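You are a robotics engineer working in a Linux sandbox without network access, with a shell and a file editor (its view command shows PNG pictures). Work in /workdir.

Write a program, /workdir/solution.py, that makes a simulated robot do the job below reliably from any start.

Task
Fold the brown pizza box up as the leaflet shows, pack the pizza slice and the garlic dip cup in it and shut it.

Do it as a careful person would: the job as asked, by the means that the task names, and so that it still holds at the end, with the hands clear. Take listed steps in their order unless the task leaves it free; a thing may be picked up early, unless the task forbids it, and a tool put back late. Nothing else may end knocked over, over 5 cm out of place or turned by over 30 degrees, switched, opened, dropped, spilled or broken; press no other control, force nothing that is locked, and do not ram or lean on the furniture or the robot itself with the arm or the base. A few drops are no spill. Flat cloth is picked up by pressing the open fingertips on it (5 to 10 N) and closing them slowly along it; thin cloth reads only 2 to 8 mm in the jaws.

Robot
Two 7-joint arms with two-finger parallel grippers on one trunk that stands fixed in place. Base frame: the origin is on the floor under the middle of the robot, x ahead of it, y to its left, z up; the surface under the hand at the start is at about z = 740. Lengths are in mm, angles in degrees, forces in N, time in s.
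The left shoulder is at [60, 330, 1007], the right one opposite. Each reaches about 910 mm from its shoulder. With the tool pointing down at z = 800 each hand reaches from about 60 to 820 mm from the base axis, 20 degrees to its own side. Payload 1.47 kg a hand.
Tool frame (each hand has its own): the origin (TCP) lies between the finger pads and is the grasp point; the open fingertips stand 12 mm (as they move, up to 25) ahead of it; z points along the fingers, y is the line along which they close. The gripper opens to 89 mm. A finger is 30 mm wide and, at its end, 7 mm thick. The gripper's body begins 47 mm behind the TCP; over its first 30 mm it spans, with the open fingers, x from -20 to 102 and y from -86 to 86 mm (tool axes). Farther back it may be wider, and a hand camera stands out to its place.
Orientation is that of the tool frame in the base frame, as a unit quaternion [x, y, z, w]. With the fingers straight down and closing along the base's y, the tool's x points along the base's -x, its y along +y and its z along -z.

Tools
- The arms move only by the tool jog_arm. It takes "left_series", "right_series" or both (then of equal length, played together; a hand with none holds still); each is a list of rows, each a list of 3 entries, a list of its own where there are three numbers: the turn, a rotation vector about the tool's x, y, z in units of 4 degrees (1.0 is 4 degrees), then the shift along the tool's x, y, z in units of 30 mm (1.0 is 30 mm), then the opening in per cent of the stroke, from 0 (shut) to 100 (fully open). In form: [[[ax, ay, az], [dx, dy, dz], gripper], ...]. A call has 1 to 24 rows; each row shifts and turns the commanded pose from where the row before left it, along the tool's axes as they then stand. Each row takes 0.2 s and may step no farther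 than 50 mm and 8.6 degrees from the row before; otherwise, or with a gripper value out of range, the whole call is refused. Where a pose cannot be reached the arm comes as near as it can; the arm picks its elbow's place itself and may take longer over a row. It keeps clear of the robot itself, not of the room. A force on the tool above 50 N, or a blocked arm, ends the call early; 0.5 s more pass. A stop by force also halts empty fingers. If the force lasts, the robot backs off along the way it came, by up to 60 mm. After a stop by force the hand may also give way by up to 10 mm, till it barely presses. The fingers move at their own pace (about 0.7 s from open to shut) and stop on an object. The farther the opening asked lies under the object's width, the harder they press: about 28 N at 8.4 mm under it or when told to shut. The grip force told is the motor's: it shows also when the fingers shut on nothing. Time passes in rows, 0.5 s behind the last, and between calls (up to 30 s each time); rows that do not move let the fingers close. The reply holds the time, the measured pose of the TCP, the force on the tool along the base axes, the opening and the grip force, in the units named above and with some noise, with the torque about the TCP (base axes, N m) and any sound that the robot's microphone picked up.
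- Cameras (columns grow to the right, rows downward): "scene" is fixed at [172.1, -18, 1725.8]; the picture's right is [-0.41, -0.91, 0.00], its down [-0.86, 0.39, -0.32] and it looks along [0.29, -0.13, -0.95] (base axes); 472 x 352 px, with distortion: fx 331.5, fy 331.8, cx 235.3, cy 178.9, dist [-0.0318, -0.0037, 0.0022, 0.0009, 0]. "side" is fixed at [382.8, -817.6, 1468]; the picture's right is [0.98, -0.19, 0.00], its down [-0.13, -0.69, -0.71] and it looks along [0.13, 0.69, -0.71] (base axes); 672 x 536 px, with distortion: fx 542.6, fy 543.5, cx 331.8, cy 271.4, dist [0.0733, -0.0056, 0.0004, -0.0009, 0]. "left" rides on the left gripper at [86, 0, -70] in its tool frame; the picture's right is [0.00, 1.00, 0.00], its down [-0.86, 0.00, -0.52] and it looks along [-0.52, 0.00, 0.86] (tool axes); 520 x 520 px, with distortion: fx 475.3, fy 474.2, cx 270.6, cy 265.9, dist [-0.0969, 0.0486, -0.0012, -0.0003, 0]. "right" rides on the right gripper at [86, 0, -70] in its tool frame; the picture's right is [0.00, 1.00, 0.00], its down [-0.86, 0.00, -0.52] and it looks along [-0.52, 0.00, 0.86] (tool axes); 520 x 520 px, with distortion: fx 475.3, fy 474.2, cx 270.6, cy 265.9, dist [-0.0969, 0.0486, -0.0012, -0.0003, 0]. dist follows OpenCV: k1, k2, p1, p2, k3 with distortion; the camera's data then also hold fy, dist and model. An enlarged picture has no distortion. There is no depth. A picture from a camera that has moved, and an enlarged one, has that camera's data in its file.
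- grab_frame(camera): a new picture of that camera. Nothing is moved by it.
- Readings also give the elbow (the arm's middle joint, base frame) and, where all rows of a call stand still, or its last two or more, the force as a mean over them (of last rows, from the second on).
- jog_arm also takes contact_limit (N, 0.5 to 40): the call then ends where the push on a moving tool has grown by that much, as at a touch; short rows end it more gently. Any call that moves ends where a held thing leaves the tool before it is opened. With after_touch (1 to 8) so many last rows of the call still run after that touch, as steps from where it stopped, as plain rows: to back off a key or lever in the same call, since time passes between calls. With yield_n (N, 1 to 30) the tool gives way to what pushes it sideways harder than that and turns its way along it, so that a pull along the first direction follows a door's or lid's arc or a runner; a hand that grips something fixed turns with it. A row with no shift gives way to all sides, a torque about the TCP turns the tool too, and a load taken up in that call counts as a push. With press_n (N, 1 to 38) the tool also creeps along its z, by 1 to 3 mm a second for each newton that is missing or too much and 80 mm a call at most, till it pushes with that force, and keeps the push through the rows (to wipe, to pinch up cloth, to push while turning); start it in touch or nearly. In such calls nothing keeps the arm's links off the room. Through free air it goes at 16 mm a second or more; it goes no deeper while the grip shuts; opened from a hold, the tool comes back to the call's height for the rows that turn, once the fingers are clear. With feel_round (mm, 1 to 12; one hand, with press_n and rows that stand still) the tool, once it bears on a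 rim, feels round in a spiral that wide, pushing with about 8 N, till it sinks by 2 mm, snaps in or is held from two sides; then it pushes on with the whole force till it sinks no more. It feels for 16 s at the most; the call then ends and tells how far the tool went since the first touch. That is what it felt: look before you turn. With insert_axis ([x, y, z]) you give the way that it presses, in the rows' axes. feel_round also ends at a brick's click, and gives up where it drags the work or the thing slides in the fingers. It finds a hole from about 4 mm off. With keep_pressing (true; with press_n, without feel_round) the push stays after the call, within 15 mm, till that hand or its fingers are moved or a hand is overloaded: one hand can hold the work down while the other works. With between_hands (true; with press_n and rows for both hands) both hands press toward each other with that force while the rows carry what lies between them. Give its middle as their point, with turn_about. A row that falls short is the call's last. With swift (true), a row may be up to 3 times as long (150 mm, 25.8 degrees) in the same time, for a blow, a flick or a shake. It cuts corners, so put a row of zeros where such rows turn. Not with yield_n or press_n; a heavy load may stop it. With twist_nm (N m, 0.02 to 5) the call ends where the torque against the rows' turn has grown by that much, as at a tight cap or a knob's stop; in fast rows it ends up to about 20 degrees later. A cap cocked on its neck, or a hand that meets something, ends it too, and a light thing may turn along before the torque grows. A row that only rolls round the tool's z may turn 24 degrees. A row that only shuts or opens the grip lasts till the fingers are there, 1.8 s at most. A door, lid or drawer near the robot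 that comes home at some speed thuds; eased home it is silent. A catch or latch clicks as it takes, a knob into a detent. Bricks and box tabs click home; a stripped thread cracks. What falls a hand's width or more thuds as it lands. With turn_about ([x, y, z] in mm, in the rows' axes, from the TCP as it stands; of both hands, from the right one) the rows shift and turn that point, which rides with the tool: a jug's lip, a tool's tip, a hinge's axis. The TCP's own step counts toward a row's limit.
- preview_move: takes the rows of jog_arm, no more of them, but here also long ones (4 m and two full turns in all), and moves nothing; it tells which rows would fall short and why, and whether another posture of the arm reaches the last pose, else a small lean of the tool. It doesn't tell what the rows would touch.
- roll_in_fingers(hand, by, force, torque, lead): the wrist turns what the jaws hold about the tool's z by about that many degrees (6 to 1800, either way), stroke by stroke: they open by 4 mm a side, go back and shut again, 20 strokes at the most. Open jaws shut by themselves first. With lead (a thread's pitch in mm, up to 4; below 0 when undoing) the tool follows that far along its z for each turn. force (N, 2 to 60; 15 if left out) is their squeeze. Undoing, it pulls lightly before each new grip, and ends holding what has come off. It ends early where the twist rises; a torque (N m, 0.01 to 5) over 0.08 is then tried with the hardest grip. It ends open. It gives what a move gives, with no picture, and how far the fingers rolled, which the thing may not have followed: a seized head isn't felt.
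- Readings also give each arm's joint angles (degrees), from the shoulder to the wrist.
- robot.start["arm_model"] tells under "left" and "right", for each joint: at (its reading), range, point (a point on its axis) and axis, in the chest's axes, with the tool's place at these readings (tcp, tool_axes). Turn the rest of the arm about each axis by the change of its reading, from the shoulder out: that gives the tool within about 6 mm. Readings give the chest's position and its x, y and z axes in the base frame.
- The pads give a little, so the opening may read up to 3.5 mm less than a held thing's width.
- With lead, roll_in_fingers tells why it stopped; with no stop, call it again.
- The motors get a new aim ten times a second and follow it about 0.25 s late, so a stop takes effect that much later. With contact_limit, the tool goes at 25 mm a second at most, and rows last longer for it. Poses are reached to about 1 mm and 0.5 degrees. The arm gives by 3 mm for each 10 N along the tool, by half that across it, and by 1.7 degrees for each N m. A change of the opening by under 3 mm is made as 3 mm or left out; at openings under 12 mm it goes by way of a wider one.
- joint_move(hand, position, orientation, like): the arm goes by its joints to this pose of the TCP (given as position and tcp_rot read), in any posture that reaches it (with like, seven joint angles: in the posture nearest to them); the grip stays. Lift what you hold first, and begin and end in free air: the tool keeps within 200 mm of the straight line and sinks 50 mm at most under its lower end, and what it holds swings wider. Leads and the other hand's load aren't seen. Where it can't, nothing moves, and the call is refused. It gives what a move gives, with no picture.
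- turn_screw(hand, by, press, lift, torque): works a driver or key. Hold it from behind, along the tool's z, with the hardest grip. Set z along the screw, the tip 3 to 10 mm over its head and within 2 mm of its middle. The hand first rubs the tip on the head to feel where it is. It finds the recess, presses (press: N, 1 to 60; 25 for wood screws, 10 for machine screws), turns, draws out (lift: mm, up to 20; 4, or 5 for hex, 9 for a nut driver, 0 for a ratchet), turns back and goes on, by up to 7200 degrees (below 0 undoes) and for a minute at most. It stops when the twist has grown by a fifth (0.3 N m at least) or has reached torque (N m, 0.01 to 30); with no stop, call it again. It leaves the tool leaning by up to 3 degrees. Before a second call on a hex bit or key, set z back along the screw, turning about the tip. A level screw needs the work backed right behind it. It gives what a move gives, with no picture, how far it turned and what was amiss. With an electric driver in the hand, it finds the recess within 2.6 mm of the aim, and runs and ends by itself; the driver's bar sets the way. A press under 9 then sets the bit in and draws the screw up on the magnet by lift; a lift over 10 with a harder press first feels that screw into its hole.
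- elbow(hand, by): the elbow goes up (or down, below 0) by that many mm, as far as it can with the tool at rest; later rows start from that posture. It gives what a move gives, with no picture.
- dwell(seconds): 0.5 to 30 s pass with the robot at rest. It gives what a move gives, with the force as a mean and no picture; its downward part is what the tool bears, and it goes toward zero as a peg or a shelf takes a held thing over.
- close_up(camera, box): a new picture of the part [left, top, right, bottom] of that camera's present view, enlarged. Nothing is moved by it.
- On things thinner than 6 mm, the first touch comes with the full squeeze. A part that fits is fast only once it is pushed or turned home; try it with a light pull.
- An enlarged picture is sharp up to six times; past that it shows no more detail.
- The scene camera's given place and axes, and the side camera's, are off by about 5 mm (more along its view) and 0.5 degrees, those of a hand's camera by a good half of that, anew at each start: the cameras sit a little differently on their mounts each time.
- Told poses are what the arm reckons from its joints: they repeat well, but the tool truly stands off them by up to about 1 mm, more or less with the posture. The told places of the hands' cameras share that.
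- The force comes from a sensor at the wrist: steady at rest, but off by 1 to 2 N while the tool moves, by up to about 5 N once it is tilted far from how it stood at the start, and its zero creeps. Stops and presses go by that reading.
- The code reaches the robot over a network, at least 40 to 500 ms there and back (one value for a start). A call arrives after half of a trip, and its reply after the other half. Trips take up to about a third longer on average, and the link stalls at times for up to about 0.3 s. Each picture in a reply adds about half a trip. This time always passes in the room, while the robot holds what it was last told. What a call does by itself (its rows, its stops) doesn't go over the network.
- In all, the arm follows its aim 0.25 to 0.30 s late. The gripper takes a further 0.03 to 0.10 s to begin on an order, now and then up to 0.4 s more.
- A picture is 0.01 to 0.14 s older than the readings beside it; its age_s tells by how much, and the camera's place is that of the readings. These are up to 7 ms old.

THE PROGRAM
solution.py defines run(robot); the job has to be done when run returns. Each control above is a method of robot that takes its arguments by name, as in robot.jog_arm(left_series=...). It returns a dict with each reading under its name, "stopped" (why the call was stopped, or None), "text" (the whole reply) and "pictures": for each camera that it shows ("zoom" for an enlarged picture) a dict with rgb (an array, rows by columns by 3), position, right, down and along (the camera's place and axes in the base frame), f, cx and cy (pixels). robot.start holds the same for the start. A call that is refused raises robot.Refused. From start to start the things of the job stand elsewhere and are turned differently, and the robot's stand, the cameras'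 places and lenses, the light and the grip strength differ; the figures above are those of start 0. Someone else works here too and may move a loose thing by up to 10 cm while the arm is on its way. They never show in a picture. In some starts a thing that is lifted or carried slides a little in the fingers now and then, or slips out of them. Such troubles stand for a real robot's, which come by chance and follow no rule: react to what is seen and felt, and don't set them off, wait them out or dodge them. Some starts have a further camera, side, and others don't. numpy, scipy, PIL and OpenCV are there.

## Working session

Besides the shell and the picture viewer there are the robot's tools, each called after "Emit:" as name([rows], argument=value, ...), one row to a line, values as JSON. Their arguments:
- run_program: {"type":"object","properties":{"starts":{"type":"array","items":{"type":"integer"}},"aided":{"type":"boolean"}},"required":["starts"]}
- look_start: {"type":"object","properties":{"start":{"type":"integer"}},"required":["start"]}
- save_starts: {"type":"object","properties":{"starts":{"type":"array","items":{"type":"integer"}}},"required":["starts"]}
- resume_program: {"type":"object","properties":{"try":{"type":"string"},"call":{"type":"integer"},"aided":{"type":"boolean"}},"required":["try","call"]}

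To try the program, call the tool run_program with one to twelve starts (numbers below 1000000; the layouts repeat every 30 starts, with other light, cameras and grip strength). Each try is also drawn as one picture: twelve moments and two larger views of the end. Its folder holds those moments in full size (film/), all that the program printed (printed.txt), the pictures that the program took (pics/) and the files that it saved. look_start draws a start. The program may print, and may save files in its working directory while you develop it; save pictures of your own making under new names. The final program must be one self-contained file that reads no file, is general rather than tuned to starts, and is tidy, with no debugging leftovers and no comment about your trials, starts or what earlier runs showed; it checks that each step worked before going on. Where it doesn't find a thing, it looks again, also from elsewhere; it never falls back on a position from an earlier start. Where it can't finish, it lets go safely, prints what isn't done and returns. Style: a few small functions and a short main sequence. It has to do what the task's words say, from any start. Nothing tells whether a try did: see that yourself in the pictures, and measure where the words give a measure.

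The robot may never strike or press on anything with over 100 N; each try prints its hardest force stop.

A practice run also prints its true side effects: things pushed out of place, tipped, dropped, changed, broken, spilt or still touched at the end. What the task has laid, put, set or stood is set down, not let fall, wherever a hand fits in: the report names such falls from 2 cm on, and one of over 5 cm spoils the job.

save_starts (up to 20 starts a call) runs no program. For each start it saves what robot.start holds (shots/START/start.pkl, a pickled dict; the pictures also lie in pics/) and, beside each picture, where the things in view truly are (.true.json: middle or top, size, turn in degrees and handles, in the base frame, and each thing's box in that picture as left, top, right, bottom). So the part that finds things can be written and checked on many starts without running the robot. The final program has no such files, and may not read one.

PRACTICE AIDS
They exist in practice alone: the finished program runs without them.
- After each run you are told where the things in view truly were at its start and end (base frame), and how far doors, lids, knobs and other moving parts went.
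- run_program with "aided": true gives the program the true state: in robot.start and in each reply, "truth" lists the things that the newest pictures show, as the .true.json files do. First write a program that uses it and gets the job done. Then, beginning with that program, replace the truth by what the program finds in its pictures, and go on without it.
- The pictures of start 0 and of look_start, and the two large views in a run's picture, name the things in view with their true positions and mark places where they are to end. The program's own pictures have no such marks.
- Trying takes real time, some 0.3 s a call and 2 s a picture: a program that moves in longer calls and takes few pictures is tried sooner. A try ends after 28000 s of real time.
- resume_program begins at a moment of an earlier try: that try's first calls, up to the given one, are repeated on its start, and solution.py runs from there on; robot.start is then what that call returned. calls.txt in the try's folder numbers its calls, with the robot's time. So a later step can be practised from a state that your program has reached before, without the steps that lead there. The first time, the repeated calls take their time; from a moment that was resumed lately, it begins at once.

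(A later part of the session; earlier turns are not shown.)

```bash
cd /workdir; cat src/c_rig.py
```

```text
# ---------------------------------------------------------------- the robot

INWARD = {"left": -Y, "right": Y}
CAMERA = vec(86, 0, -70)  # in the tool frame; it looks straight down when the hand leans by LEVEL
LEVEL = 31
FINGERTIPS = vec(-15, 0, 24)  # in the tool frame: the corners that bear on the card
OVER_TRAY = vec(0, 20, 300)  # from here a camera sees the whole tray


class Rig:
    """The robot, and what it knows of the box. A waypoint is a pose and an opening."""

    def __init__(self, robot):
        self.robot, self.reading = robot, dict(robot.start)
        self.box, self.flat = on_table(*IDEAL, 0), set(PANELS)
        self.fix = {hand: np.zeros(6) for hand in HANDS}
        self.aim = {hand: (self.measured(hand), min(self.width(hand), STROKE)) for hand in HANDS}
        self.holding = ()  # which hand pins the card, and where
        self.pinned = False  # whether the box was seen since that hand came down
        self.heard = ""

    def call(self, control, **arguments):
        try:
            reply = getattr(self.robot, control)(**arguments)
        except self.robot.Refused as refusal:
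            raise Trouble(f"{control} was refused: {refusal}") from None
        self.reading.update(reply)
        self.heard += "".join(line for line in reply["text"].splitlines() if line.startswith("heard"))
        self.note(control, reply)  #D
        return reply

    def lying(self):
        """The panels that lie on the table: once the back wall is folded, the lid does so only if pinned."""
        if "lid" in self.flat or self.holding:
            return self.flat | {"lid"}
        return self.flat - {"wings", "flap"}

    def measured(self, hand):
        return pose(self.reading[hand + "_position"],
                    Rotation.from_quat(self.reading[hand + "_tcp_rot"]).as_matrix())

    def point(self, hand, tip):
        """Where a point of the tool is."""
        return apply(inv(self.box) @ self.measured(hand), tip)

    def force(self, hand):
        return self.reading[hand + "_wrist_force"] @ self.box[:3, :3]

    def width(self, hand):
        return self.reading[hand + "_grip_width"]

    def here(self, hand, shift=(0, 0, 0), width=None):
        """The waypoint that the hand was last sent to, shifted or with another opening."""
        frame, opening = self.aim[hand]
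        return pose(shift) @ inv(self.box) @ frame, opening if width is None else width

    def move(self, ways, step=40, swing=8, loaded=False, **options):
        """Take each hand through its waypoints. Returns whether a touch ended the move."""
        legs = {hand: [self.aim[hand]] for hand in ways}
        for hand, way in ways.items():
            for frame, width in way:
                start, opening = legs[hand][-1]
                poses = glide(start, self.box @ frame, step, swing)
                legs[hand] += zip(poses, np.linspace(opening, width, len(poses) + 1)[1:])
        row, rows = 1, max(map(len, legs.values()))
        while row < rows:
            parts = {hand: (leg + leg[-1:] * rows)[row:min(row + 24, rows)] for hand, leg in legs.items()}
            reply = self.call("jog_arm", **options, **{
                hand + "_series": series(self.aim[hand][0], part) for hand, part in parts.items()})
            stopped = reply["stopped"]
            done = int(re.search(r"row (\d+)", stopped)[1]) if stopped and "row " in stopped else 24
            for hand, part in parts.items():
                frame, width = part[:done][-1]
                self.aim[hand] = (self.measured(hand) if stopped or "press_n" in options else frame), width
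                if "out of reach" in reply["text"] and norm((self.measured(hand) - frame)[:3, 3]) > 8:
                    self.aim[hand] = self.measured(hand), width
                    raise Trouble(f"the {hand} arm does not reach")
            if stopped and "as much as was asked" in stopped:
                return True
            if stopped and (loaded or "left the tool" not in stopped):
                raise Trouble(stopped)
            row += done
        return False

    def go(self, hand, *way, **options):
        return self.move({hand: way}, **options)

    def ease(self, hand, *way, limit=20, **options):
        """A move in touch with the card, which must not meet much resistance."""
        if self.go(hand, *way, contact_limit=limit, **options):
            self.show("RESIST", hand)  #D
            raise Trouble(f"something resists the {hand} hand")

    def nudge(self, hand, shift, **options):
        return self.go(hand, self.here(hand, shift), **options)

    def grip(self, hand, width):
        self.go(hand, *[self.here(hand, width=width)] * 4)

    def wait(self, seconds):
        self.call("dwell", seconds=seconds)

    def settle(self, hand):
        """In free air the hand is where it was sent: reckon on from there."""
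        self.aim[hand] = self.measured(hand), self.aim[hand][1]

    def picture(self, hand):
        data = self.call("grab_frame", camera=hand)["pictures"][hand]
        self.settle(hand)
        return Picture(data, self.fix[hand])

    def give(self, hand, tip):
        """How far a point of the tool yields to a force (3 x 3, mm per N): joints, then wrist."""
        model, chain, levers = self.robot.start["arm_model"][hand], np.eye(4), []
        tool = self.measured(hand)
        point = apply(tool, tip) - self.reading["chest position"]
        for place, axis, angle, start in zip(model["point"], model["axis"],
                                             self.reading[hand + "_joint angles"], model["at"]):
            levers.append(np.cross(chain[:3, :3] @ axis, point - apply(chain, place)))
            axes = turn(axis, angle - start)
            chain = chain @ pose(place - axes @ place, axes)
        levers, offset = np.array(levers), tool[:3, :3] @ tip
        joints = levers.T @ np.diag([.3, .9, 1.6, 1, 0, 1.8, 3.2]) @ levers * 1e-6
        wrist = (.127 * np.eye(3) + .116 * np.outer(tool[:3, 2], tool[:3, 2])
                 + 19e-6 * (offset @ offset * np.eye(3) - np.outer(offset, offset)))
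        return self.box[:3, :3].T @ (joints + wrist) @ self.box[:3, :3]

    def push(self, hand, tip, shift, force):
        """Shift a point of the tool while bringing the force on it to force."""
        self.nudge(hand, shift - self.give(hand, tip) @ (force - self.force(hand)), step=3)


def series(start, waypoints):
    """Rows for jog_arm."""
    rows = []
    for frame, width in waypoints:
        step, start = inv(start) @ frame, frame
        rows.append([(rotvec(step) / 4).tolist(), (step[:3, 3] / 30).tolist(),
                     float(np.clip(100 * width / STROKE, 0, 100))])
    return rows


def view(eye, side, lean=LEVEL):
    """The waypoint that puts a hand's camera at eye."""
    axes = facing(side, lean)
    return pose(eye - axes @ CAMERA, axes), STROKE


# ---------------------------------------------------------------- finding and placing the box

POSTURE = {"left": [25, 0, -30, 80, 30, 100, -90], "right": [60, -5, -60, 70, 20, 105, -90]}


def go_high(rig, hand, x=500, y=0):
    """Take a hand straight up, then by its joints to a lookout, in the arm's usual posture."""
    frame, _ = view(vec(x, y + (200 if hand == "left" else -330), TABLE + 600), INWARD[hand])
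    with suppress(Trouble):  # as high as the wrist allows
        rig.nudge(hand, Z * max(0, TABLE + 380 - rig.aim[hand][0][2, 3]))
    rig.call("joint_move", hand=hand, position=frame[:3, 3].tolist(), like=POSTURE[hand],
             orientation=Rotation.from_matrix(frame[:3, :3]).as_quat().tolist())
    rig.aim[hand] = frame, rig.aim[hand][1]
    rig.grip(hand, STROKE)


def survey(rig):
    """Look over the table from high up and find the box; returns the pictures."""
    let_go(rig, *rig.holding[:1])
    pictures = []
    for x, y in ((500, 0), (420, 90), (560, -90)):
        for hand in HANDS:
            go_high(rig, hand, x, y)
        pictures += [rig.picture(hand) for hand in HANDS]
        box = find_box(table_map(pictures, "brown"), rig.flat | {"lid"})
        if box is not None:
            rig.box, support = fit_box(pictures, box, rig.lying(), (16, 8, 5))
            rig.state(f"survey {support:.0f}")  #D
            if support > 10:
                return pictures
    raise Trouble("the box is not to be seen")


def locate(rig, hand, eye, side=None, lean=LEVEL):
    """Look down from eye and correct the box frame; returns the picture."""
    if rig.reading[hand + "_joint angles"][5] < 0:  # the wrist has flipped over
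        print("   flipped", hand)  #D
        go_high(rig, hand)
    for shift in (0 * Z, 50 * Z):
        rig.go(hand, view(eye + shift, INWARD[hand] if side is None else side, lean))
        picture = rig.picture(hand)
        support = 0
        if rig.pinned:
            box, support = fit_box([picture], rig.box, rig.lying(), doubt=(3, 3, .5))
        if support <= 6:
            box, support = fit_box([picture], rig.box, rig.lying(), (16, 8, 4, 2))
        if support > 6:
            rig.box, rig.pinned = box, bool(rig.holding)
        rig.state(f"{'locate' if support > 6 else 'MISSED'} {support:.0f}")  #D
        if support > 6 or rig.pinned:
            return picture
    raise Trouble("the box is not where it was")


def calibrate(rig):
    """Work out how the hand cameras sit, from views of the flat blank with the hands turned."""
    pictures = []
    for left, right in ((view(vec(0, 110, 300), -Y), view(vec(0, -240, 300), Y)),
                        (view(vec(110, 120, 270), X, 8), view(vec(110, -230, 270), X, 8)),
                        (view(vec(0, 190, 250), -Y, 55), view(vec(0, -300, 250), Y, 55))):
        rig.move({"left": [left], "right": [right]})
        pictures += [rig.picture(hand) for hand in HANDS]
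    box, support = fit_box(pictures, rig.box, rig.flat, (12, 6, 3, 2), fixes=list(rig.fix.values()))
    if support < 150:
        for fix in rig.fix.values():
            fix[:] = 0
        raise Trouble("the blank is not where it was")
    rig.box = box
    rig.state(f"calib {support:.0f} {rig.fix}")  #D


def touch_down(rig, hand, y, width, lean):
    """Set both fingertips on the card, on the box's middle line."""
    axes = facing(INWARD[hand], lean)
    rig.go(hand, finger([0, y, 130], axes, width, None, -1), finger([0, y, 80], axes, width, None, -1))
    rig.ease(hand, finger([0, y, 10], axes, width, None, -1), limit=5)
    if not rig.nudge(hand, -18 * Z, step=3, contact_limit=3):
        raise Trouble("no card under the fingers")


def press(rig, ways, **options):
    """Bear down lightly with both hands, which must lean alike, through their waypoints."""
    rig.move(ways, press_n=9, insert_axis=(-rig.aim["left"][0][2, :3]).tolist(), **options)


def let_go(rig, *hands):
    """Take hands off the card without dragging it along."""
    rig.holding, rig.pinned = (), False
    for hand in hands:
        rig.nudge(hand, rig.give(hand, FINGERTIPS) @ rig.force(hand) + 2 * Z, step=3)
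        rig.nudge(hand, 70 * Z, step=8)
        rig.settle(hand)
        rig.nudge(hand, 40 * Z)


def make_room(rig):
    """Slide the box under the fingertips of both hands to where they can work on it."""
    spots = {"right": -260, "left": 125 if "front wall" in rig.flat else 35}  # far apart, to turn it
    for attempt in range(7):
        odd = table_map(survey(rig), "odd")
        shift = inv(rig.box) @ best_place(odd, rig.box, rig.flat)
        if norm(shift[:3, 3]) < 16 + 4 * attempt and norm(rotvec(shift)) < 5 + attempt:
            return
        travel = max(norm(apply(shift, y * Y) - y * Y) for y in spots.values())
        share = min(1.25, 180 / travel)  # the card lags behind the fingers
        shift = pose(share * shift[:3, 3], turn(Z, share * rotvec(shift)[2]))
        locate(rig, "right", vec(0, -220, 330))
        for hand, y in spots.items():
            touch_down(rig, hand, y, 50, 40)
        press(rig, {hand: [rig.here(hand)] * 3 for hand in HANDS})
        rig.show("press")  #D
        press(rig, {hand: [(shift @ rig.here(hand)[0], 50)] for hand in HANDS}, step=8.5, swing=2.5)
        rig.show("slid")  #D
        rig.box = rig.box @ shift
        let_go(rig, *HANDS)
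        rig.state("slid", "right")  #D
    raise Trouble("the box does not slide")


def hold(rig, hand, y, force, width=44, lean=45):
    """Have a hand pin the card to the table, till that force acts on it; sideways it braces the card."""
    if rig.holding != (hand, y):
        release(rig)
        touch_down(rig, hand, y, width, lean)
        rig.holding = hand, y
    give = rig.give(hand, FINGERTIPS)
    axis = give @ force / norm(give @ force)  # the way in which the arm yields to that force
    for _ in range(3):
        shift = give @ (rig.force(hand) - force)
        rig.go(hand, *[rig.here(hand, shift - axis * (shift @ axis))] * 5, step=3, press_n=force @ axis,
               insert_axis=(-axis @ rig.here(hand)[0][:3, :3]).tolist(), keep_pressing=True)
        rig.show("hold", hand)  #D
        if norm(rig.force(hand) - force) < 3:
            break


def release(rig):
    """Let go of the card and draw both hands back to their own ends of it."""
    let_go(rig, *rig.holding[:1])
    rig.move({"left": [view(vec(0, 130, 300), -Y)], "right": [view(vec(0, -330, 330), Y)]})
```

```bash
cd /workdir; cat src/d_fold.py
```

```text
# ---------------------------------------------------------------- folding

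GRIP, BRACE = 16, 6  # how hard a pad is pressed on an edge, and how hard the other hand bears against that


def upward(angle):
    """The way along a panel of the front that is raised by angle."""
    return vec(0, *cos_sin(angle))


def standing(rig, picture, hinge, out, length):
    """The angle of a raised panel, seen from its inner side: where its edge begins to hide the table."""
    angles = np.arange(30, 126)
    c, s = (part[:, None, None] for part in cos_sin(angles))
    edge = hinge + np.arange(-20, 21, 5)[:, None] * np.cross(out, Z)
    edge = edge + length * (c * out + s * Z) + CARD / 2 * (s * out + (1 - c) * Z)
    hidden = (picture.at(apply(rig.box, edge)) > BROWN - .1).mean(1) > .5
    return int(angles[hidden.argmax()])


def lift(rig, hand, hinge, out, length, axes, top):
    """Raise a flat panel by the grip of a pad pressed against its edge; it springs part way back."""
    tip = fingertip(axes, STROKE, out, -1)
    closer = .6 * (rig.holding[1] - hinge[1]) * Y * abs(out[0])  # a push far off the pin would turn the card

    def beside(height, shift=closer):
        return finger(hinge + shift + (length + 6) * out + height * Z, axes, STROKE, out, -1)

    rig.go(hand, beside(90), beside(35))
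    rig.ease(hand, beside(6), limit=4)
    zero = rig.force(hand)
    rig.nudge(hand, -9 * Z, step=2, contact_limit=2)
    ground = rig.point(hand, tip)[2]
    rig.nudge(hand, -7 * out - Z, step=3)
    for _ in range(5):
        if (rig.force(hand) - zero) @ out > GRIP - 1 or (rig.point(hand, tip) - hinge) @ out < length - 8:
            break
        rig.push(hand, tip, -out, zero + GRIP * out + 2 * Z)
    print(f" lift z0={ground:.1f} at={(rig.point(hand, tip) - hinge) @ out - length:.1f} F0={zero} F={rig.force(hand) - zero}")  #D
    for _ in range(10):
        angle = np.degrees(np.arcsin(np.clip((rig.point(hand, tip)[2] - ground) / length, 0, 1)))
        gripped = (rig.force(hand) - zero) @ out > 2
        if angle > top or not gripped:
            break
        (c0, s0), (c, s) = cos_sin(angle), cos_sin(angle + 8)
        bend = min(240, 18 * (angle + 8)) / length
        rig.push(hand, tip, length * ((c - c0) * out + (s - s0) * Z),
                 zero + (GRIP * c + bend * s) * out + (GRIP * s - bend * c) * Z)
        print(f"  z={rig.point(hand, tip)[2] - ground:.1f} F={rig.force(hand) - zero} {_angles(rig)}")  #D
    rig.go(hand, beside(max(8, rig.point(hand, tip)[2] - 5)), beside(10, 0 * Y), beside(ground + 2, 0 * Y), step=5)
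    rig.settle(hand)
    rig.state("released")  #D
    return gripped


def raise_edge(rig, hand, hinge, out, length, axes, top):
    """Lift a flat panel, feel for its edge again and swing it up steeply; the pad cannot slide on it."""
    if not any(lift(rig, hand, hinge, out, length, axes, top) for _ in range(2)):
        raise Trouble("the panel's edge slips off the finger")
    rig.nudge(hand, -22 * out, step=3, contact_limit=2.5)
    rig.show("edge", hand)  #D
    c0, s0 = cos_sin(14)
    rig.ease(hand, *[rig.here(hand, (length * (c - c0) - 1.5) * out + length * (s - s0) * Z)
                     for c, s in map(cos_sin, range(14, 69, 6))], step=6, limit=25)
    rig.show("hook", hand)  #D


def crease(rig, hinge, out, length, axes, eye, bend, wanted, width=STROKE):
    """Fold a flat panel over with the right hand, so far that it springs back to the wanted angle."""
    radius, axes = length - 8, turn(np.cross(out, Z), -2) @ axes

    def behind(angle, above=0):
        c, s = cos_sin(angle)
        reach, height = ((length * c, length * s - 9) if angle <= 90
                         else (radius * c, radius * s + CARD / 2 * (1 - c)))
        return finger(hinge + (reach + CARD / 2 * s - 2) * out + (height + above) * Z, axes, width, out, -1)

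    for attempt in range(4):
        angle = standing(rig, locate(rig, "right", eye), hinge, out, length)
        print("   standing", angle)  #D
        if angle >= wanted:
            return
        if attempt == 3:
            raise Trouble("the panel does not stay up")
        if angle > 60:
            bend += 5
            rig.go("right", behind(35, 70), behind(35))
        else:
            raise_edge(rig, "right", hinge, out, length, axes, 30)
        rig.ease("right", *map(behind, range(75, min(bend, 136), 8)), step=6, limit=25)
        for angle in np.linspace(min(bend, 135), bend, 6)[1:]:
            rig.go("right", *[behind(angle)] * 2, step=3)
            rig.show(f" {angle:.0f}", "right")  #D
            if norm(rig.force("right")) > 24:
                break
        rig.wait(4)
        rig.show("bent", "right")  #D
        rig.go("right", *map(behind, np.linspace(bend - 15, 60, 6)), step=12)
        rig.nudge("right", 10 * out + 50 * Z)


def fold_side(rig, sx):
    hold(rig, "left", 35, 32 * Z - BRACE * sx * X, width=36, lean=42)
    rig.flat -= {"sides", "front ears", "back ears"}
    crease(rig, vec(86.5 * sx, -25, 0), sx * X, WALL, facing(Y, 42), vec(0, -150, 300), 162, 80)


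def fold_ear(rig, sx, sy):
    """Sweep an ear round with one finger while the other backs the side wall."""
    hand, holder, bend = ("left", "right", 146) if sy > 0 else ("right", "left", 152)
    corner, inward, axes = vec(86.5 * sx, 88.5 * sy, 0), -sx * X, facing(INWARD[hand], 25)
    eye = vec(0, 120, 300) if sy > 0 else vec(0, -170, 300)

    def behind(angle, height=36, radius=35):
        c, s = cos_sin(angle)
        across = radius * s - CARD / 2 * c - 5 * np.clip((100 - angle) / 20, 0, 1)
        width = np.interp(angle, [0, 70, 100, bend], [30, 60, 60, 35 * cos_sin(bend)[1] + CARD])
        return finger(corner + across * inward + (radius * c + CARD / 2 * s) * sy * Y + height * Z,
                      axes, width, inward, 1)

    hold(rig, holder, -60 if sy > 0 else 15, 34 * Z)
    locate(rig, hand, eye)
    rig.go(hand, behind(-65, 110, 45), behind(-65, 36, 45))
    rig.ease(hand, *map(behind, np.linspace(-50, bend, 20)), step=7)
    rig.wait(3)
    rig.show("ear", hand)  #D
    rig.go(hand, *map(behind, np.linspace(bend - 15, 70, 5)), behind(70, 90), step=12)
    outside = [[corner - out * inward + along * sy * Y + 30 * Z for out in (2, 8, 14)] for along in (20, 30, 40)]
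    if (locate(rig, hand, eye).at(apply(rig.box, outside)) > BROWN).mean() > .25:
        raise Trouble("the ear still stands out")


def on_inner_wall(wall, fold, reach):
    """A point on the inner wall's outer face; fold is the sum of the two creases at the wall's top."""
    return (vec(-12, 91.5, CARD / 2) + WALL * upward(wall) + 6 * upward(wall + np.clip(fold - 24, fold / 3, 96))
            + reach * upward(wall + fold) + CARD / 2 * upward(wall + fold - 90))


def pinched(wall, tilt, radius=WALL + 6, width=0):
    """The waypoint that holds the inner wall by its root, radius from the front wall's foot."""
    root = vec(-12, 91.5, CARD / 2) + radius * upward(wall)
    return finger(root + 7 * upward(90 + tilt), turn(X, tilt) @ facing(X, 20), width, None, -1)


def raise_front_wall(rig):
    """Lift the end of the front strip, pinch it and carry the wall up against the ears."""
    hold(rig, "right", -60, 34 * Z - BRACE * Y)
    locate(rig, "left", vec(70, 130, 280), X, 16)
    rig.flat -= {"inner wall"}
    raise_edge(rig, "left", vec(-12, 143, 0), Y, 50, turn(X, -2) @ facing(X, 20), 46)
    rig.ease("left", pinched(24, -20, 64, 16), pinched(2, -20, 49, 16), step=4, limit=25)
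    rig.show("hooked", "left")  #D
    rig.go("left", *[pinched(2, -20, 54)] * 4)
    rig.show("pinched", "left")  #D
    if rig.width("left") < .5:
        raise Trouble("the front wall is not between the fingers")
    rig.flat -= {"front wall"}
    radius = crease_wall_top(rig)
    rig.ease("left", *[pinched(wall, 20, radius + wall / 45) for wall in range(42, 91, 6)], step=6, limit=25)
    rig.wait(3)
    rig.show("up", "left")  #D
    rig.go("left", *[pinched(wall, 10, radius + 2) for wall in (75, 60)], step=5)
    rig.grip("left", 50)
    rig.go("left", finger([-12, 125, 125], facing(X, 20), 50))
    rig.state("creased")  #D


def crease_wall_top(rig):
    """Tilt the pinched inner wall in while pushing along the front wall: that bends the outer of the two
    creases between them. Returns how far the pinched root then is from the front wall's foot."""
    radius = WALL + 6
    for wall, tilt, force in ((8, -20, 8), (12, -15, 16), (14, -5, 22), (16, 5, 25), (18, 15, 27), (20, 25, 29),
                              (22, 30, 30), (26, 30, 30), (32, 30, 30), (36, 25, 0)):
        lag = rig.give("left", FINGERTIPS) @ upward(wall) * force
        rig.go("left", *[(pose(-lag) @ pinched(wall, tilt, radius)[0], 0)] * 3, step=4, swing=4)
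        root = rig.point("left", FINGERTIPS) - 7 * upward(90 + tilt)
        radius = max(WALL - 12, (root - 91.5 * Y) @ upward(wall))
        rig.show(f"{wall} {radius:.1f}", "left")  #D
    return radius


def roll_front_wall(rig):
    """Straddle the wall, roll the inner wall over the ears and press its tabs into the slots."""
    axes, tilt = facing(X, 20), 12

    def rolling(wall, fold):
        place = on_inner_wall(wall, fold, np.interp(fold, [100, 125, 160], [30, 38, 44]))
        lean = np.interp(wall + fold, [160, 190, 248], [-32, -15, tilt])
        gap, across, out = vec(0, 93.3, 0) + WALL * upward(wall) - place, upward(lean), upward(wall - 90)
        width = max(gap @ across, gap @ out / (across @ out), 42 * (wall < 70))
        return finger(place, turn(X, lean) @ axes, width, -Y, -1)

    hold(rig, "right", -60, 34 * Z)
    locate(rig, "left", vec(70, 55, 300), X, 16)
    rig.go("left", finger([-14, 150, 110], turn(X, -32) @ axes, 42, -Y, -1), rolling(40, 45))
    rig.heard = ""
    for wall, fold in ((56, 70), (63, 94), (75, 83), (87, 72), (87, 90), (87, 105), (87, 120), (88, 132), (88, 145), (89, 158)):
        rig.ease("left", rolling(wall, fold), step=4, limit=25)
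        rig.show(f"{wall} {fold}", "left")  #D
    across, span = upward(tilt), rig.here("left")[1]
    for _ in range(6):
        width = rig.here("left")[1] - 4
        closed = max(width + 2, rig.width("left") - 4)
        rig.go("left", *[rig.here("left", across * (span - closed) / 2, width)] * 3)
        rig.show(f"w{width:.0f}", "left")  #D
        span = closed
    rig.grip("left", 35)
    rig.show("open", "left")  #D
    rig.nudge("left", 60 * Z)
    above = [finger([-14, 88.5, z], facing(X, 10), 0, None, -1) for z in (70, 70, 70, 58)]
    rig.go("left", *above)
    rig.nudge("left", -12 * Z, step=2, contact_limit=3)
    for _ in range(4):
        rig.show("top", "left")  #D
        if rig.heard.count("click") >= 2:
            break
        rig.nudge("left", -2.5 * Z)
        rig.wait(1)
    rig.nudge("left", 80 * Z)
    if "click" not in rig.heard:
        raise Trouble("the tabs do not click in")
    rig.flat -= {"slots"}


def raise_back_wall(rig):
    """Swing the tray up by its front wall, which folds the back wall on to the ears, and lay it down again."""
    def by_front_wall(angle, width=0, above=0):
        swing = pose([0, -91.5, CARD], turn(X, angle)) @ pose([0, 91.5, -CARD / 2])
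        return swing @ finger([-14, 88.5, 24 + above], facing(X, 15), width, None, -1)[0], width

    release(rig)
    locate(rig, "left", OVER_TRAY)
    rig.move({"left": [view(vec(0, 330, 330), -Y)], "right": [by_front_wall(0, 36, 150)]})
    rig.go("right", by_front_wall(0, 36, 45))
    rig.ease("right", by_front_wall(0, 36), limit=6)
    rig.grip("right", 0)
    rig.show("pinch", "right")  #D
    if not 5 < rig.width("right") < 14:
        raise Trouble("the front wall is not between the fingers")
    rig.flat -= {"lid"}
    rig.ease("right", *map(by_front_wall, range(5, 91, 5)), step=9, limit=15)
    rig.wait(4)
    rig.show("upright", "right")  #D
    rig.state("up", "left")  #D
    if rig.width("right") < 5:
        raise Trouble("the front wall has slipped out")
    rig.go("right", *map(by_front_wall, range(85, -1, -5)), step=16)
    rig.grip("right", 36)
    rig.go("right", by_front_wall(0, 36, 150))


def pin_lid(rig, out):
    """Press the slanting lid down on the table, braced toward out; the tray tips up meanwhile."""
    if not rig.holding:
        release(rig)
        locate(rig, "left", OVER_TRAY)
    hold(rig, "left", -178, 32 * Z - BRACE * out, width=36, lean=42)


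def fold_wing(rig, sx):
    pin_lid(rig, sx * X)
    rig.flat -= {"wings"}
    crease(rig, vec(83 * sx, -240, 0), sx * X, 40, facing(Y, 42), vec(0, -310, 300), 165, 88)


def fold_flap(rig):
    pin_lid(rig, -Y)
    crease(rig, vec(-30, -312, 0), -Y, 41, facing(X, 20), vec(0, -310, 300), 115, 58, width=30)
    rig.flat -= {"flap"}
    release(rig)
```

```bash
cd /workdir; cat src/e_pack.py src/f_main.py
```

```text
# ---------------------------------------------------------------- packing and shutting

SHOULDER = vec(60, 330, TABLE)  # the spot under the left one, in the base frame
CARRY = 85  # how high the food is lifted: it clears the walls even if it tilts in the fingers


def heading(azimuth):
    return vec(*cos_sin(azimuth), 0)


def seek(rig, name):
    """Look over the table for a food; returns its frame in the base frame."""
    for x, y in ((510, 0), (540, -130), (420, 110)):
        go_high(rig, "left", x, y)
        spot = find_food(rig.picture("left"), rig.box, name)
        if spot is not None:
            return spot
    raise Trouble(f"the {name} is not to be seen")


def pick(rig, name):
    """Grip a food from above; returns its frame, with x toward the camera, and the hand's pose."""
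    spot, size = seek(rig, name), FOOD[name]["size"]
    for _ in range(5):
        place, away = apply(inv(rig.box), spot[:3, 3]), (spot[:3, 3] - SHOULDER) @ rig.box[:3, :3]
        outward = np.degrees(np.arctan2(away[1], away[0]))
        azimuth = outward - 20
        if size[0] > size[1]:
            azimuth = outward + (rotvec(inv(rig.box) @ spot)[2] - outward + 140) % 180 - 140
        rig.go("left", view(place + 260 * Z, heading(np.clip(azimuth, outward - 50, outward + 30))))
        seen = find_food(rig.picture("left"), rig.box, name)
        last, spot = spot, seek(rig, name) if seen is None else seen
        rig.food(name, spot)  #D
        if seen is not None and norm((spot - last)[:3, 3]) < 3:
            break
    else:
        raise Trouble(f"the {name} does not keep still")
    axes = turn(np.cross(away, Z), np.clip((norm(away) - 680) / 4, 0, 25)) @ facing(heading(azimuth), 0)
    place, tip = apply(inv(rig.box), spot[:3, 3]), fingertip(axes, size[1])
    low = pose(place + (4 + 15 * abs(axes[2, 0]) + size[1] / 2 * abs(axes[2, 1])) * Z - axes @ tip, axes)
    rig.go("left", (pose(80 * Z) @ low, size[1] + 20))
    seen = find_food(rig.picture("left"), rig.box, name)
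    if seen is None or norm((seen - spot)[:3, 3]) > 12:
        raise Trouble(f"the {name} has moved")
    rig.go("left", (pose(28 * Z) @ low, size[1] + 20))
    rig.ease("left", (low, size[1] + 20), limit=4)
    rig.grip("left", FOOD[name]["opening"])
    rig.wait(.5)
    rig.show(f"grip {rig.reading['left_grip_force']}", "left")  #D
    return pose(place, turn(Z, azimuth)), low


def packed(rig, name):
    """Whether a food lies in the box, clear of the walls."""
    seen = find_packed(locate(rig, "left", OVER_TRAY), rig.box, name)
    rig.food(name, None)  #D
    print("   seen", len(seen), seen.mean(0) if len(seen) else "")  #D
    return len(seen) > 150 and abs(seen[:, :2]).max() < 78


def pack(rig, name):
    """Carry a food over the front wall and set it down in the box."""
    if packed(rig, name):
        return
    food = FOOD[name]
    spot, low = pick(rig, name)
    goal, grasp = vec(*food["place"], CARD), inv(spot) @ low
    entry, start = vec(goal[0], 160, CARD), rotvec(spot)[2]
    way = [(spot[:3, 3] + t * (entry - spot[:3, 3]), start + t * (food["azimuth"] - start)) for t in (0, .5, 1)]
    way = [(pose(place + CARRY * Z, turn(Z, azimuth)) @ grasp, food["opening"])
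           for place, azimuth in way + [(goal, food["azimuth"])]]
    try:
        rig.go("left", *way, step=20, swing=6, loaded=True)
        rig.show(f"over {rig.reading['left_grip_force']}", "left")  #D
        rig.picture("left")  #D
        rig.food(name, None)  #D
    finally:
        rig.nudge("left", (low[2, 3] + CARD - rig.here("left")[0][2, 3]) * Z, step=4, contact_limit=3)
        rig.show(f"down {rig.reading['left_grip_force']}", "left")  #D
        rig.grip("left", food["size"][1] + 10)
        rig.nudge("left", 90 * Z, step=15)
    if not packed(rig, name):
        raise Trouble(f"the {name} is not in the box")


def along(angle):
    """The way from the back hinge to the lid's end, when that is raised by angle."""
    c, s = cos_sin(angle)
    return vec(0, -c, s)


def on_lid(wall, lid, reach, flap=0, beyond=0):
    """A point on the outside, reach along the lid and beyond along the flap, at these fold angles."""
    return (vec(0, -91.5, CARD / 2) + WALL * along(wall) + reach * along(wall + lid)
            + beyond * along(wall + lid + flap) + CARD / 2 * along(wall + lid + flap - 90))


def shut(rig):
    """The right hand brings the lid over from behind; the left tucks the flap in and presses it home."""
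    def behind(wall, lid, reach, off=0):
        axes, out = facing(Y, 60 - lid / 5), along(wall + lid - 90)
        return finger(on_lid(wall, lid, reach) + out * (off + 15 * abs(axes[:, 0] @ out)), axes, 50)

    def stop(y, z):
        return finger([0, y, z], facing(-Y, 50), 50, None, 1)

    def tuck(lid, flap, beyond=23, off=0):
        return finger(on_lid(90, lid, 172, flap, beyond) + off * along(lid + flap), facing(-Y, 30), 50, None, 1)

    def on_top(lid, above=0):
        return finger(on_lid(90, lid, 160) + above * Z, facing(-Y, 35), 50, None, -1)

    locate(rig, "left", OVER_TRAY)
    rig.move({"left": [stop(135, 110), stop(105, 42)],
              "right": [finger([0, -350, 220], facing(Y, 30), 50), finger([0, -340, 60], facing(Y, 60), 50)]})
    rig.ease("left", stop(94, 42), limit=6)
    rig.go("right", behind(25, 0, 150, 10))
    rig.go("right", *[behind(wall, 0, 150) for wall in range(30, 86, 5)], step=20)
    rig.show("90")  #D
    rig.go("right", behind(88, 0, 50), step=15)
    rig.go("right", *[behind(90, lid, 50) for lid in range(10, 71, 5)], step=4)
    rig.show("70")  #D
    rig.nudge("left", 30 * Y)
    rig.go("left", tuck(68, 55, off=30), tuck(68, 55, off=10))
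    rig.go("left", *[tuck(70, flap) for flap in (70, 85, 100, 118)], step=4)
    rig.show("tuck")  #D
    for lid in (75, 79):
        rig.move({"left": [tuck(lid, 118, 21)], "right": [behind(90, lid + 2, 50)]}, step=4)
        rig.show(f"in{lid}")  #D
    rig.nudge("left", vec(0, 20, 8), step=5)
    rig.go("left", rig.here("left", vec(0, 10, 50)), on_top(76, 8))
    rig.show("out")  #D
    for lid in (83, 87, 90):
        rig.move({"left": [on_top(lid)], "right": [behind(90, lid + 2, 50)]}, step=4)
        rig.show(f"down{lid}")  #D
    rig.go("left", on_top(95), step=4, contact_limit=8)
    rig.nudge("left", -2 * Z)
    rig.wait(5)
    rig.show("top")  #D
    rig.nudge("left", 30 * Z, step=8)
    rig.nudge("right", 4 * Z)
    rig.nudge("right", vec(0, -20, 60))
    release(rig)
    rig.wait(10)
    locate(rig, "left", OVER_TRAY)
    rig.go("right", view(vec(0, -150, 250), Y, 65))
    gap = [[(x, 86, z) for x in range(-60, 61, 10)] for z in (WALL + 14, WALL + 18)]
    seen = rig.picture("right").at(apply(rig.box, gap))
    rig.state(f"end {seen.mean(1)}")  #D
    if (seen > BROWN).mean() > .5:
        raise Trouble("the lid stands open")
    release(rig)


# ---------------------------------------------------------------- the job

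STEPS = [
    ("make room", make_room), ("calibrate the cameras", calibrate),
    ("near side wall", fold_side, -1), ("far side wall", fold_side, 1),
    ("near front ear", fold_ear, -1, 1), ("far front ear", fold_ear, 1, 1),
    ("front wall", raise_front_wall), ("inner wall", roll_front_wall), ("make room for the lid", make_room),
    ("near back ear", fold_ear, -1, -1), ("far back ear", fold_ear, 1, -1),
    ("back wall", raise_back_wall),
    ("near wing", fold_wing, -1), ("far wing", fold_wing, 1), ("lid flap", fold_flap),
    ("pack the slice", pack, "pizza slice"), ("pack the cup", pack, "dip cup"), ("shut the lid", shut),
]


def back_off(rig):
    """Open the hands where they are and lift them clear, the one that pins the card last."""
    holder = rig.holding[:1]
    for hand in set(HANDS) - set(holder):
        rig.settle(hand)
        rig.grip(hand, min(rig.width(hand) + 20, STROKE))
        rig.nudge(hand, max(0, 200 - rig.here(hand)[0][2, 3]) * Z, step=10)
    let_go(rig, *holder)


def recover(rig):
    """Find the box afresh, and bring it back if it has been moved."""
    before = rig.box
    survey(rig)
    if norm((rig.box - before)[:3, 3]) > 25 and "lid" in rig.flat:
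        make_room(rig)


def manage(rig, name, step, *arguments):
    """Do a step, in up to three attempts; returns whether it worked."""
    for attempt in range(3):
        try:
            if attempt:
                recover(rig)
            step(rig, *arguments)
            return True
        except Trouble as trouble:
            print(f"{name}: {trouble}")
            rig.state("TROUBLE")  #D
            with suppress(Trouble):
                back_off(rig)
    return False


def run(robot):
    rig = Rig(robot)
    for number, step in enumerate(STEPS):
        if not manage(rig, *step):
            print("Not done:", ", ".join(name for name, *_ in STEPS[number:]))
            return
    print("The box is folded, packed and shut.")
```

```bash
cd /workdir; cat src/b_vision.py; cat dev/wrap.py dev/t1.py dev/t3.py; cat rs.sh lg.sh tr.sh mg.sh
```

```text
# ---------------------------------------------------------------- seeing

BROWN, BLUE = .36, .14  # log(red / blue): card is above the first, the table under the second
RED = -.12  # log(green / other colours) is under this on the pepperoni
ODD = .18  # colours farther apart than this belong to different things
IDEAL = (450, -115)  # the place of the box, in the base frame, that suits the arms best
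CELL = 4.0  # of the table's map, which is laid out in the base frame
MAP = np.stack(np.meshgrid(np.arange(120, 900, CELL), np.arange(-760, 560, CELL), [TABLE],
                           indexing="ij"), -1)[:, :, 0]


class Picture:
    """A camera frame without its lens distortion; fix is the error of the camera's mount."""

    def __init__(self, data, fix):
        self.lens = np.array([[data["f"], 0, data["cx"]],
                              [0, data.get("fy", data["f"]), data["cy"]], [0, 0, 1]])
        self.told = pose(data["position"], np.c_[data["right"], data["down"], data["along"]])
        self.fix = fix
        rgb = cv2.undistort(np.float32(data["rgb"]), self.lens, np.float32(data.get("dist", [0] * 5)))
        rgb = cv2.GaussianBlur(rgb, (0, 0), .8) + 4
        dark = cv2.morphologyEx(np.uint8((rgb.max(2) < 45) & (np.ptp(rgb, 2) < 14)), cv2.MORPH_OPEN, np.ones((9, 9)))
        rgb[cv2.dilate(dark, np.ones((13, 13))) > 0] = np.nan  # the fingers and the picture's rim
        self.brown = np.log(rgb[..., 0] / rgb[..., 2])
        self.green = np.log(rgb[..., 1] / np.sqrt(rgb[..., 0] * rgb[..., 2]))
        table = (self.brown > -.5) & (self.brown < .05) & (abs(self.green) < .12)
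        brown, green, light = (layer - (np.median(layer[table]) if table.any() else 0)
                               for layer in (self.brown, self.green, np.log(rgb.mean(2))))
        self.odd = np.hypot(brown, green)  # how far a colour is from the table's
        self.thing = self.odd + np.maximum(0, light - .1) / 2  # counting glare too

    def camera(self):
        return self.told @ pose(self.fix[:3], Rotation.from_rotvec(self.fix[3:], degrees=True).as_matrix())

    def rays(self, points):
        """Directions, in the camera's axes, in which points of the base frame are seen."""
        seen = apply(inv(self.camera()), points)
        return seen / np.maximum(seen[..., 2:], 1e-3)

    def land(self, rays, height):
        """The points of the base frame at which rays come down to a height."""
        camera = self.camera()
        rays = rays @ camera[:3, :3].T
        return camera[:3, 3] + rays * ((height - camera[2, 3]) / rays[:, 2])[:, None]

    def at(self, points, layer="brown"):
        """A colour measure at a grid of points of the base frame; NaN where nothing is seen."""
        pixels = np.float32(self.rays(points) @ self.lens.T)
        return cv2.remap(getattr(self, layer), pixels[..., 0], pixels[..., 1], cv2.INTER_LINEAR,
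                         borderValue=np.nan)


def find_edges(picture, box, flat, reach):
    """Where card meets table within reach of the outline: rays, outline points and normals."""
    points, normals, foot = outline(flat)
    eye = apply(inv(box), picture.camera()[:3, 3])
    outside = ((eye - points) * normals).sum(1)
    rim = foot & (outside < 0) & (points[:, 1] > -85) & ("slots" not in flat)
    points[:, 2] = np.where(rim, WALL + CARD, np.where(outside > 0, 0, CARD))
    steps = np.arange(-reach - 2.5, reach + 2.6, .25)
    profile = picture.at(apply(box, points[:, None] + steps[:, None] * normals[:, None]))
    mean = np.lib.stride_tricks.sliding_window_view(profile, 10, 1).mean(2)
    inner, outer = mean[:, :-11], mean[:, 11:]
    contrast = np.where((inner > BROWN) & (outer < BROWN - .1), inner - outer, 0)
    best = contrast.argmax(1)
    good = (contrast.max(1) > .3) & (best > 0) & (best < contrast.shape[1] - 1)
    good &= ~foot | rim | (outside > .15 * eye[2])
    found = points + steps[10 + best, None] * normals
    return picture.rays(apply(box, found[good])), points[good], normals[good]


def fit_box(pictures, box, flat, reaches=(10, 4, 2), doubt=(20, 20, 5), fixes=()):
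    """Lay the outline on the pictures; the mount errors named in fixes are worked out with it.

    doubt is how far off the given box frame may be: along X, along Y and about Z.
    Returns the box frame, and how many edge points fix it in its least certain direction.
    """
    start = box

    def gaps(guess):
        for fix, value in zip(fixes, guess[3:].reshape(-1, 6)):
            fix[:] = value
        back = inv(start @ pose([*guess[:2], 0], turn(Z, guess[2])))
        return np.concatenate([((apply(back, picture.land(rays, TABLE + points[:, 2])) - points) * normals).sum(1)
                               for picture, (rays, points, normals) in zip(pictures, edges)])

    def misfit(guess):
        gap = gaps(guess)
        return np.r_[gap / (1 + (4 * gap / reach) ** 2) ** .25 / 2, guess / spread]

    spread = np.r_[doubt, np.tile([2, 2, 2, .2, .2, .2], len(fixes))]
    guess = np.concatenate([np.zeros(3), *fixes])
    for reach in reaches:
        edges = [find_edges(picture, box, flat, reach) for picture in pictures]
        guess = least_squares(misfit, guess, x_scale=spread).x
        box = start @ pose([*guess[:2], 0], turn(Z, guess[2]))
    agree = np.vstack([normals for _, _, normals in edges])[abs(gaps(guess)) < 1.5, :2]
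    return box, np.linalg.eigvalsh(agree.T @ agree)[0]


def table_map(pictures, layer):
    """A colour measure over the table; where pictures differ, the one that sees the table counts."""
    return np.fmin.reduce([picture.at(MAP, layer) for picture in pictures])


def stencil(flat, yaw, grow=0):
    """The flat panels as a mask in map cells, with the box's origin in its middle."""
    mask = np.zeros((201, 201), np.uint8)
    for name in flat:
        for mirror in (1, -1):
            shape = np.multiply(PANELS[name], [mirror, 1]) @ turn(Z, yaw)[:2, :2].T
            cv2.fillPoly(mask, [np.int32(np.round(shape[:, ::-1] / CELL)) + 100], 1)
    return cv2.dilate(mask, cv2.getStructuringElement(cv2.MORPH_ELLIPSE, (2 * grow + 1,) * 2))


def find_box(brown, flat):
    """The box frame that best explains the table's map, or None."""
    card = np.float32(brown > BROWN) - np.float32(brown < BLUE)
    best, box = .9, None
    for yaw in range(-60, 61, 2):
        inside = stencil(flat, yaw)
        ring = stencil(flat, yaw, 6) - inside
        score = cv2.filter2D(card, -1, np.float32(inside / inside.sum() - ring / ring.sum()),
                             borderType=cv2.BORDER_CONSTANT)
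        if score.max() > best:
            best, box = score.max(), on_table(*MAP.reshape(-1, 3)[score.argmax(), :2], yaw)
    return box


def best_place(odd, box, flat):
    """A box frame that both arms reach well, on the table and clear of the things on it."""
    blue = np.uint8(odd < ODD)
    _, labels, stats, _ = cv2.connectedComponentsWithStats(cv2.morphologyEx(blue, cv2.MORPH_OPEN, np.ones((7, 7))))
    hull = cv2.convexHull(cv2.findNonZero(np.uint8(labels == 1 + stats[1:, cv2.CC_STAT_AREA].argmax())))
    table = cv2.fillConvexPoly(np.zeros_like(blue), hull, 1)
    local = apply(inv(box), MAP)
    own = cv2.remap(stencil(flat, 0, 3 if "slots" in flat else 8), np.float32(local[..., 1] / CELL + 100),
                    np.float32(local[..., 0] / CELL + 100), cv2.INTER_NEAREST)
    free = np.uint8(blue | own | np.isnan(odd) | (1 - table))
    free = cv2.morphologyEx(free, cv2.MORPH_CLOSE, np.ones((3, 3)))
    room = CELL * np.minimum(cv2.distanceTransform(free, cv2.DIST_L2, 5),
                             cv2.distanceTransform(table, cv2.DIST_L2, 5) + 5)
    cv2.imwrite(f"map_{len(flat)}.png", np.uint8(np.clip(np.hstack([np.nan_to_num(odd) * 300, room * 4]), 0, 255))[::-1])  #D
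    ground = np.vstack([outline(flat)[0][::3], [(x, y, 0) for x in (-60, 0, 60) for y in range(-300, 90, 30)]])
    places = np.array([(x, y) for x in range(380, 541, 10) for y in range(-300, 1, 10)])
    choices = []
    for yaw in (-10, -5, 0, 5, 10):
        cells = np.int32((places[:, None] + (ground @ turn(Z, yaw).T)[:, :2] - MAP[0, 0, :2]) / CELL + .5)
        clear = np.minimum(room[cells[..., 0], cells[..., 1]].min(1), 44)
        score = clear - abs(places - IDEAL) @ [.1, .05] - .6 * abs(yaw)
        choices.append((score.max(), *places[score.argmax()], yaw, clear[score.argmax()]))
    print("place", max(choices))  #D
    return on_table(*max(choices)[1:4])


def find_food(picture, box, name):
    """The frame under a food that lies on the table, with x along its length, or None."""
    length, width, height = FOOD[name]["size"]
    grid = cv2.resize(MAP, None, fx=2, fy=2) + height * Z
    thing = picture.at(grid, "thing")
    beside = (abs(apply(inv(box), grid)[..., :2] - (0, -110)) > (90, 207)).any(2)
    mask = cv2.morphologyEx(np.uint8(beside & (thing > ODD)), cv2.MORPH_CLOSE, np.ones((3, 3)))
    depth = cv2.distanceTransform(mask, cv2.DIST_L2, 5) * CELL / 2
    count, labels = cv2.connectedComponents(np.uint8(depth > 14))  # cores, so that neighbours part
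    for core in (labels == label for label in range(1, count)):
        middle, sides, yaw = cv2.minAreaRect(np.float32(grid[core][:, :2]))
        extra = np.sort(sides) + 28 - (width, length)
        away = cv2.distanceTransform(np.uint8(~core), cv2.DIST_L2, 5) * CELL / 2
        alone = (thing[(away > 20) & (away < 30)] < ODD).mean() > .5
        red = (picture.at(grid, "green")[core] < RED).mean() > .1
        if -10 < extra.min() and extra.max() < 25 and alone and red == (name == "pizza slice"):
            return on_table(*middle, yaw + 90 * (sides[1] > sides[0]))
    return None


def find_packed(picture, box, name):
    """The places in the box (N x 3) at which a food's telling colour shows."""
    grid = np.stack(np.meshgrid(*[np.arange(-80, 81, 2)] * 2, [CARD + FOOD[name]["size"][2]]), -1)[:, :, 0]
    brown, green = (picture.at(apply(box, grid), layer) for layer in ("brown", "green"))
    mask = green < RED if name == "pizza slice" else (brown < BROWN) & (green > -.03)
    size = 4 if name == "pizza slice" else 13  # in cells: under a round of pepperoni, over glare on the cheese
    return grid[cv2.morphologyEx(np.uint8(mask), cv2.MORPH_OPEN, np.ones((size, size))) > 0]

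# ---- dev wrapper
np.set_printoptions(precision=1,suppress=True,linewidth=200)
import pickle as _pk, traceback as _tb
_log=open('log.txt','w'); _q=open('q.txt','w')
def print(*a): _log.write(' '.join(map(str,a))+'\n'); _log.flush()
_AB={'right side':'Rs','left side':'Ls','right front ear':'Rfe','left front ear':'Lfe','front wall':'fw','wall top':'wt','inner wall':'iw','right back ear':'Rbe','left back ear':'Lbe','back wall':'bw','lid':'lid','right lid wing':'Rw','left lid wing':'Lw','lid flap':'fl'}
def _note(s,control,r,count=True):
    if not hasattr(s,'things'): s.things={}; s.n=0; s.fresh=[]
    s.n+=count
    for l in r.get('text','').split('\n'):
        if any(k in l for k in('heard','short','thud')): print('   >>',l[:160])
    if r.get('stopped') and 'as much as' not in r['stopped'] and 'left the tool' not in r['stopped']: print('   stopped:',r['stopped'][:110])
    t=r.get('truth') or []
    if isinstance(t,dict): t=t.get('things',[])
    for x in t: s.things[x['name'].replace('brown pizza box ','')]=x
    s.fresh=[x['name'].replace('brown pizza box ','') for x in t]
    _q.write(f"{s.n} {control} {s.reading['left_joint angles']} {s.reading['right_joint angles']} {s.reading['left_position']} {s.reading['left_tcp_rot']} {s.reading['right_position']} {s.reading['right_tcp_rot']}\n"); _q.flush()
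    if control=='grab_frame':
        for cam,p in r['pictures'].items():
            _pk.dump(dict(pic={k:v for k,v in p.items() if k!='rgb'},box=s.box,flat=set(s.flat),fix={h:v.copy() for h,v in s.fix.items()},truth=t,cam=cam),open(f'g_{s.n:03d}.pkl','wb'))
            cv2.imwrite(f'g_{s.n:03d}.png',p['rgb'][:,:,::-1])
def _angles(s): return ' '.join(f"{a}={s.things[n]['now']:.0f}" for n,a in _AB.items() if n in s.fresh and abs(s.things[n]['now'])>.5)
def _state(s,tag='',cam=None):
    if cam: s.call('grab_frame',camera=cam)
    b=s.things.get('brown pizza box'); o=''
    if b:
        c=apply(inv(s.box),b['centre']); yaw=(b['yaw']-rotvec(s.box)[2])%360-180
        o=f"box{c[:2]} yaw{yaw:.1f}"+(f" tilt{b['tilt']}" if b['tilt'] else '')+('' if 'brown pizza box' in s.fresh else '(stale)')
    print(f"{tag:10s} #{s.n} t={s.reading['time_s']:.0f} {o} | {_angles(s)}")
def _show(s,tag='',*hands):
    o=f"{tag:10s}"
    for h in hands or HANDS:
        e=(s.measured(h)-s.aim[h][0])[:3,3]@s.box[:3,:3]
        o+=f" {h[0].upper()} p{s.point(h,vec(0,0,0))} e{e} F{s.force(h)} g{s.width(h):.1f}"
    print(o,'|',_angles(s))
def _snap(s,cam,name,centre=(0,0,20),size=200):
    if cam not in CAMS: CAMS[cam]=s.call('grab_frame',camera=cam)['pictures'][cam]
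    c=CAMS[cam]; d=apply(s.box,centre)-c['position']; z=d@c['along']; u=c['cx']+c['f']*(d@c['right'])/z; v=c['cy']+c['f']*(d@c['down'])/z; w=size*c['f']/z; H,W=c['rgb'].shape[:2]
    c=s.call('close_up',camera=cam,box=[int(max(0,u-w)),int(max(0,v-.8*w)),int(min(W,u+w)),int(min(H,v+.8*w))])['pictures']['zoom']
    cv2.imwrite(f'snap_{s.n:03d}{name}.png',c['rgb'][:,:,::-1]); s.state(name)
CAMS={}
Rig.note,Rig.state,Rig.show,Rig.snap=_note,_state,_show,_snap
_init=Rig.__init__
def _new(s,robot):
    if 'arm_model' not in robot.start: robot.start['arm_model']=MODEL
    CAMS.update({k:v for k,v in (robot.start.get('pictures') or {}).items() if k in('scene','side')})
    _init(s,robot); s.note('start',robot.start,False)
Rig.__init__=_new

def _food(s,name,spot):
    t=s.things.get('garlic dip cup' if 'cup' in name else name); o=''
    if t: o=f"true(box){apply(inv(s.box),t['centre'])} yaw{(t['yaw']+90-rotvec(s.box)[2])%180:.0f} tilt{t['tilt']}"
    if t and spot is not None: o+=f" err{(spot[:2,3]-t['centre'][:2])} {(rotvec(spot)[2]-t['yaw'])%180-90:.1f}"
    print(f"food #{s.n} {name} {'-' if spot is None else ''} {o}")
Rig.food=_food
def _save(s,k):
    print(f"STEP {k} {STEPS[k][0] if k<len(STEPS) else ''} #{s.n} t={s.reading['time_s']:.0f} at {s.box[:2,3]} {rotvec(s.box)[2]:.0f}")
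    _pk.dump(dict(k=k,n=s.n,t=float(s.reading['time_s']),box=s.box.tolist(),flat=sorted(s.flat),fix={h:v.tolist() for h,v in s.fix.items()},holding=s.holding,pinned=s.pinned,aim={h:(v[0].tolist(),float(v[1])) for h,v in s.aim.items()}),open(f'st_{k:02d}.pkl','wb'))
def _load(s,d):
    if isinstance(d,list): d=min(d,key=lambda d:sum(norm(np.array(v[0])[:3,3]-s.measured(h)[:3,3]) for h,v in d['aim'].items())+abs(d.get('t',s.reading['time_s'])-s.reading['time_s']))
    s.n=d['n']; s.box=np.array(d['box']); s.flat=set(d['flat']); s.fix={h:np.array(v) for h,v in d['fix'].items()}; s.holding=tuple(d['holding']); s.pinned=d['pinned']; s.aim={h:(np.array(v[0]),v[1]) for h,v in d['aim'].items()}; return d['k']
STATE=None; UNTIL=99

def run(robot):
    rig=Rig(robot); k0=_load(rig,STATE) if STATE else 0
    try:
        for k in range(k0,min(UNTIL,len(STEPS))):
            _save(rig,k)
            if not manage(rig,*STEPS[k]): print('FAILED',k); return
        _save(rig,k+1)
    except Exception: print(_tb.format_exc())

def run(robot):
    rig=Rig(robot); k0=_load(rig,STATE) if STATE else 0
    try:
        for k in range(k0,min(UNTIL,len(STEPS))):
            _save(rig,k); STEPS[k][1](rig,*STEPS[k][2:])
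        _save(rig,k+1)
    except Exception: print(_tb.format_exc())
#!/bin/bash
# ./rs.sh <until> <run dir>:<step> ...: dev build that resumes at a step
cd /workdir; ./mk.sh ${T:-dev/t1.py}; python3 - "$@" <<'P'
import pickle,sys,re
L=[]
for a in sys.argv[2:]:
    r,k=a.split(':'); d=pickle.load(open(f'runs/{r}/st_{int(k):02d}.pkl','rb'))
    if 't' not in d: d['t']=float(re.search(rf"STEP {k} .* t=(\d+)",open(f'runs/{r}/log.txt').read())[1])
    L.append(d); print('resume',r,'call',d['n'])
open('solution.py','a').write('STATE=%r\nUNTIL=%s\n'%(L,sys.argv[1]))
P
#!/bin/bash
# ./lg.sh <start> [run]  condensed log
cd /workdir; d=$(ls -d runs/${2:-*}_start$1 | tail -1); echo "== $d"; cat $d/log.txt | grep -v '^    [ a-zA-Z~^_]*[~^(.]\|Traceback\|_save(rig\|in run$' | sed -E 's/np.(float|int)(64|32)//g; s/[RL]s=(89|9[01]) ?//g; s/[RL][fb]e=(8[6-9]|9[0-3]|-[0-9]+) ?//g; s/ fw=(89|90|91) wt=(8[5-9]|9[0-5]) iw=(8[5-9]|9[0-5])//; s/  +/ /g; s/\[ /[/g; s/ \]/]/g; s/File "[^"]*", //; s/ e\[-?0. -?0. -?0.\]//g' | cut -c1-200
#!/bin/bash
# ./tr.sh <run no>: troubles of each start of a run
cd /workdir; for d in runs/$1_start*; do echo "== $d: $(grep -c . $d/log.txt) lines; $(grep STEP $d/log.txt | tail -1)"; grep -n "^[a-z][a-z ]*: \|MISS\|FAILED\|RESIST\|flipped\|Error\|>> .*reach\|thud\|stopped\|^end" $d/log.txt | cut -c1-${W:-170} | head -${N:-14}; done
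#!/bin/bash
# ./mg.sh <start> <from> <to> [run]: montage of grabbed pictures
cd /workdir; python3 -c "
import cv2,glob,numpy as np,os
d=sorted(glob.glob('runs/${4:-*}_start$1'))[-1]
f=sorted(glob.glob(d+'/g_*.png'))[$2:$3]
W=${W:-330}
im=[cv2.putText(cv2.resize(cv2.convertScaleAbs(cv2.imread(x),alpha=1.4),(W,W),interpolation=cv2.INTER_AREA),os.path.basename(x)[2:5],(4,16),0,.55,(0,255,255),1) for x in f]
C=min(4,len(im))
while len(im)%C: im.append(0*im[0])
cv2.imwrite('pics/m.png',np.vstack([np.hstack(im[k:k+C]) for k in range(0,len(im),C)]))"
```

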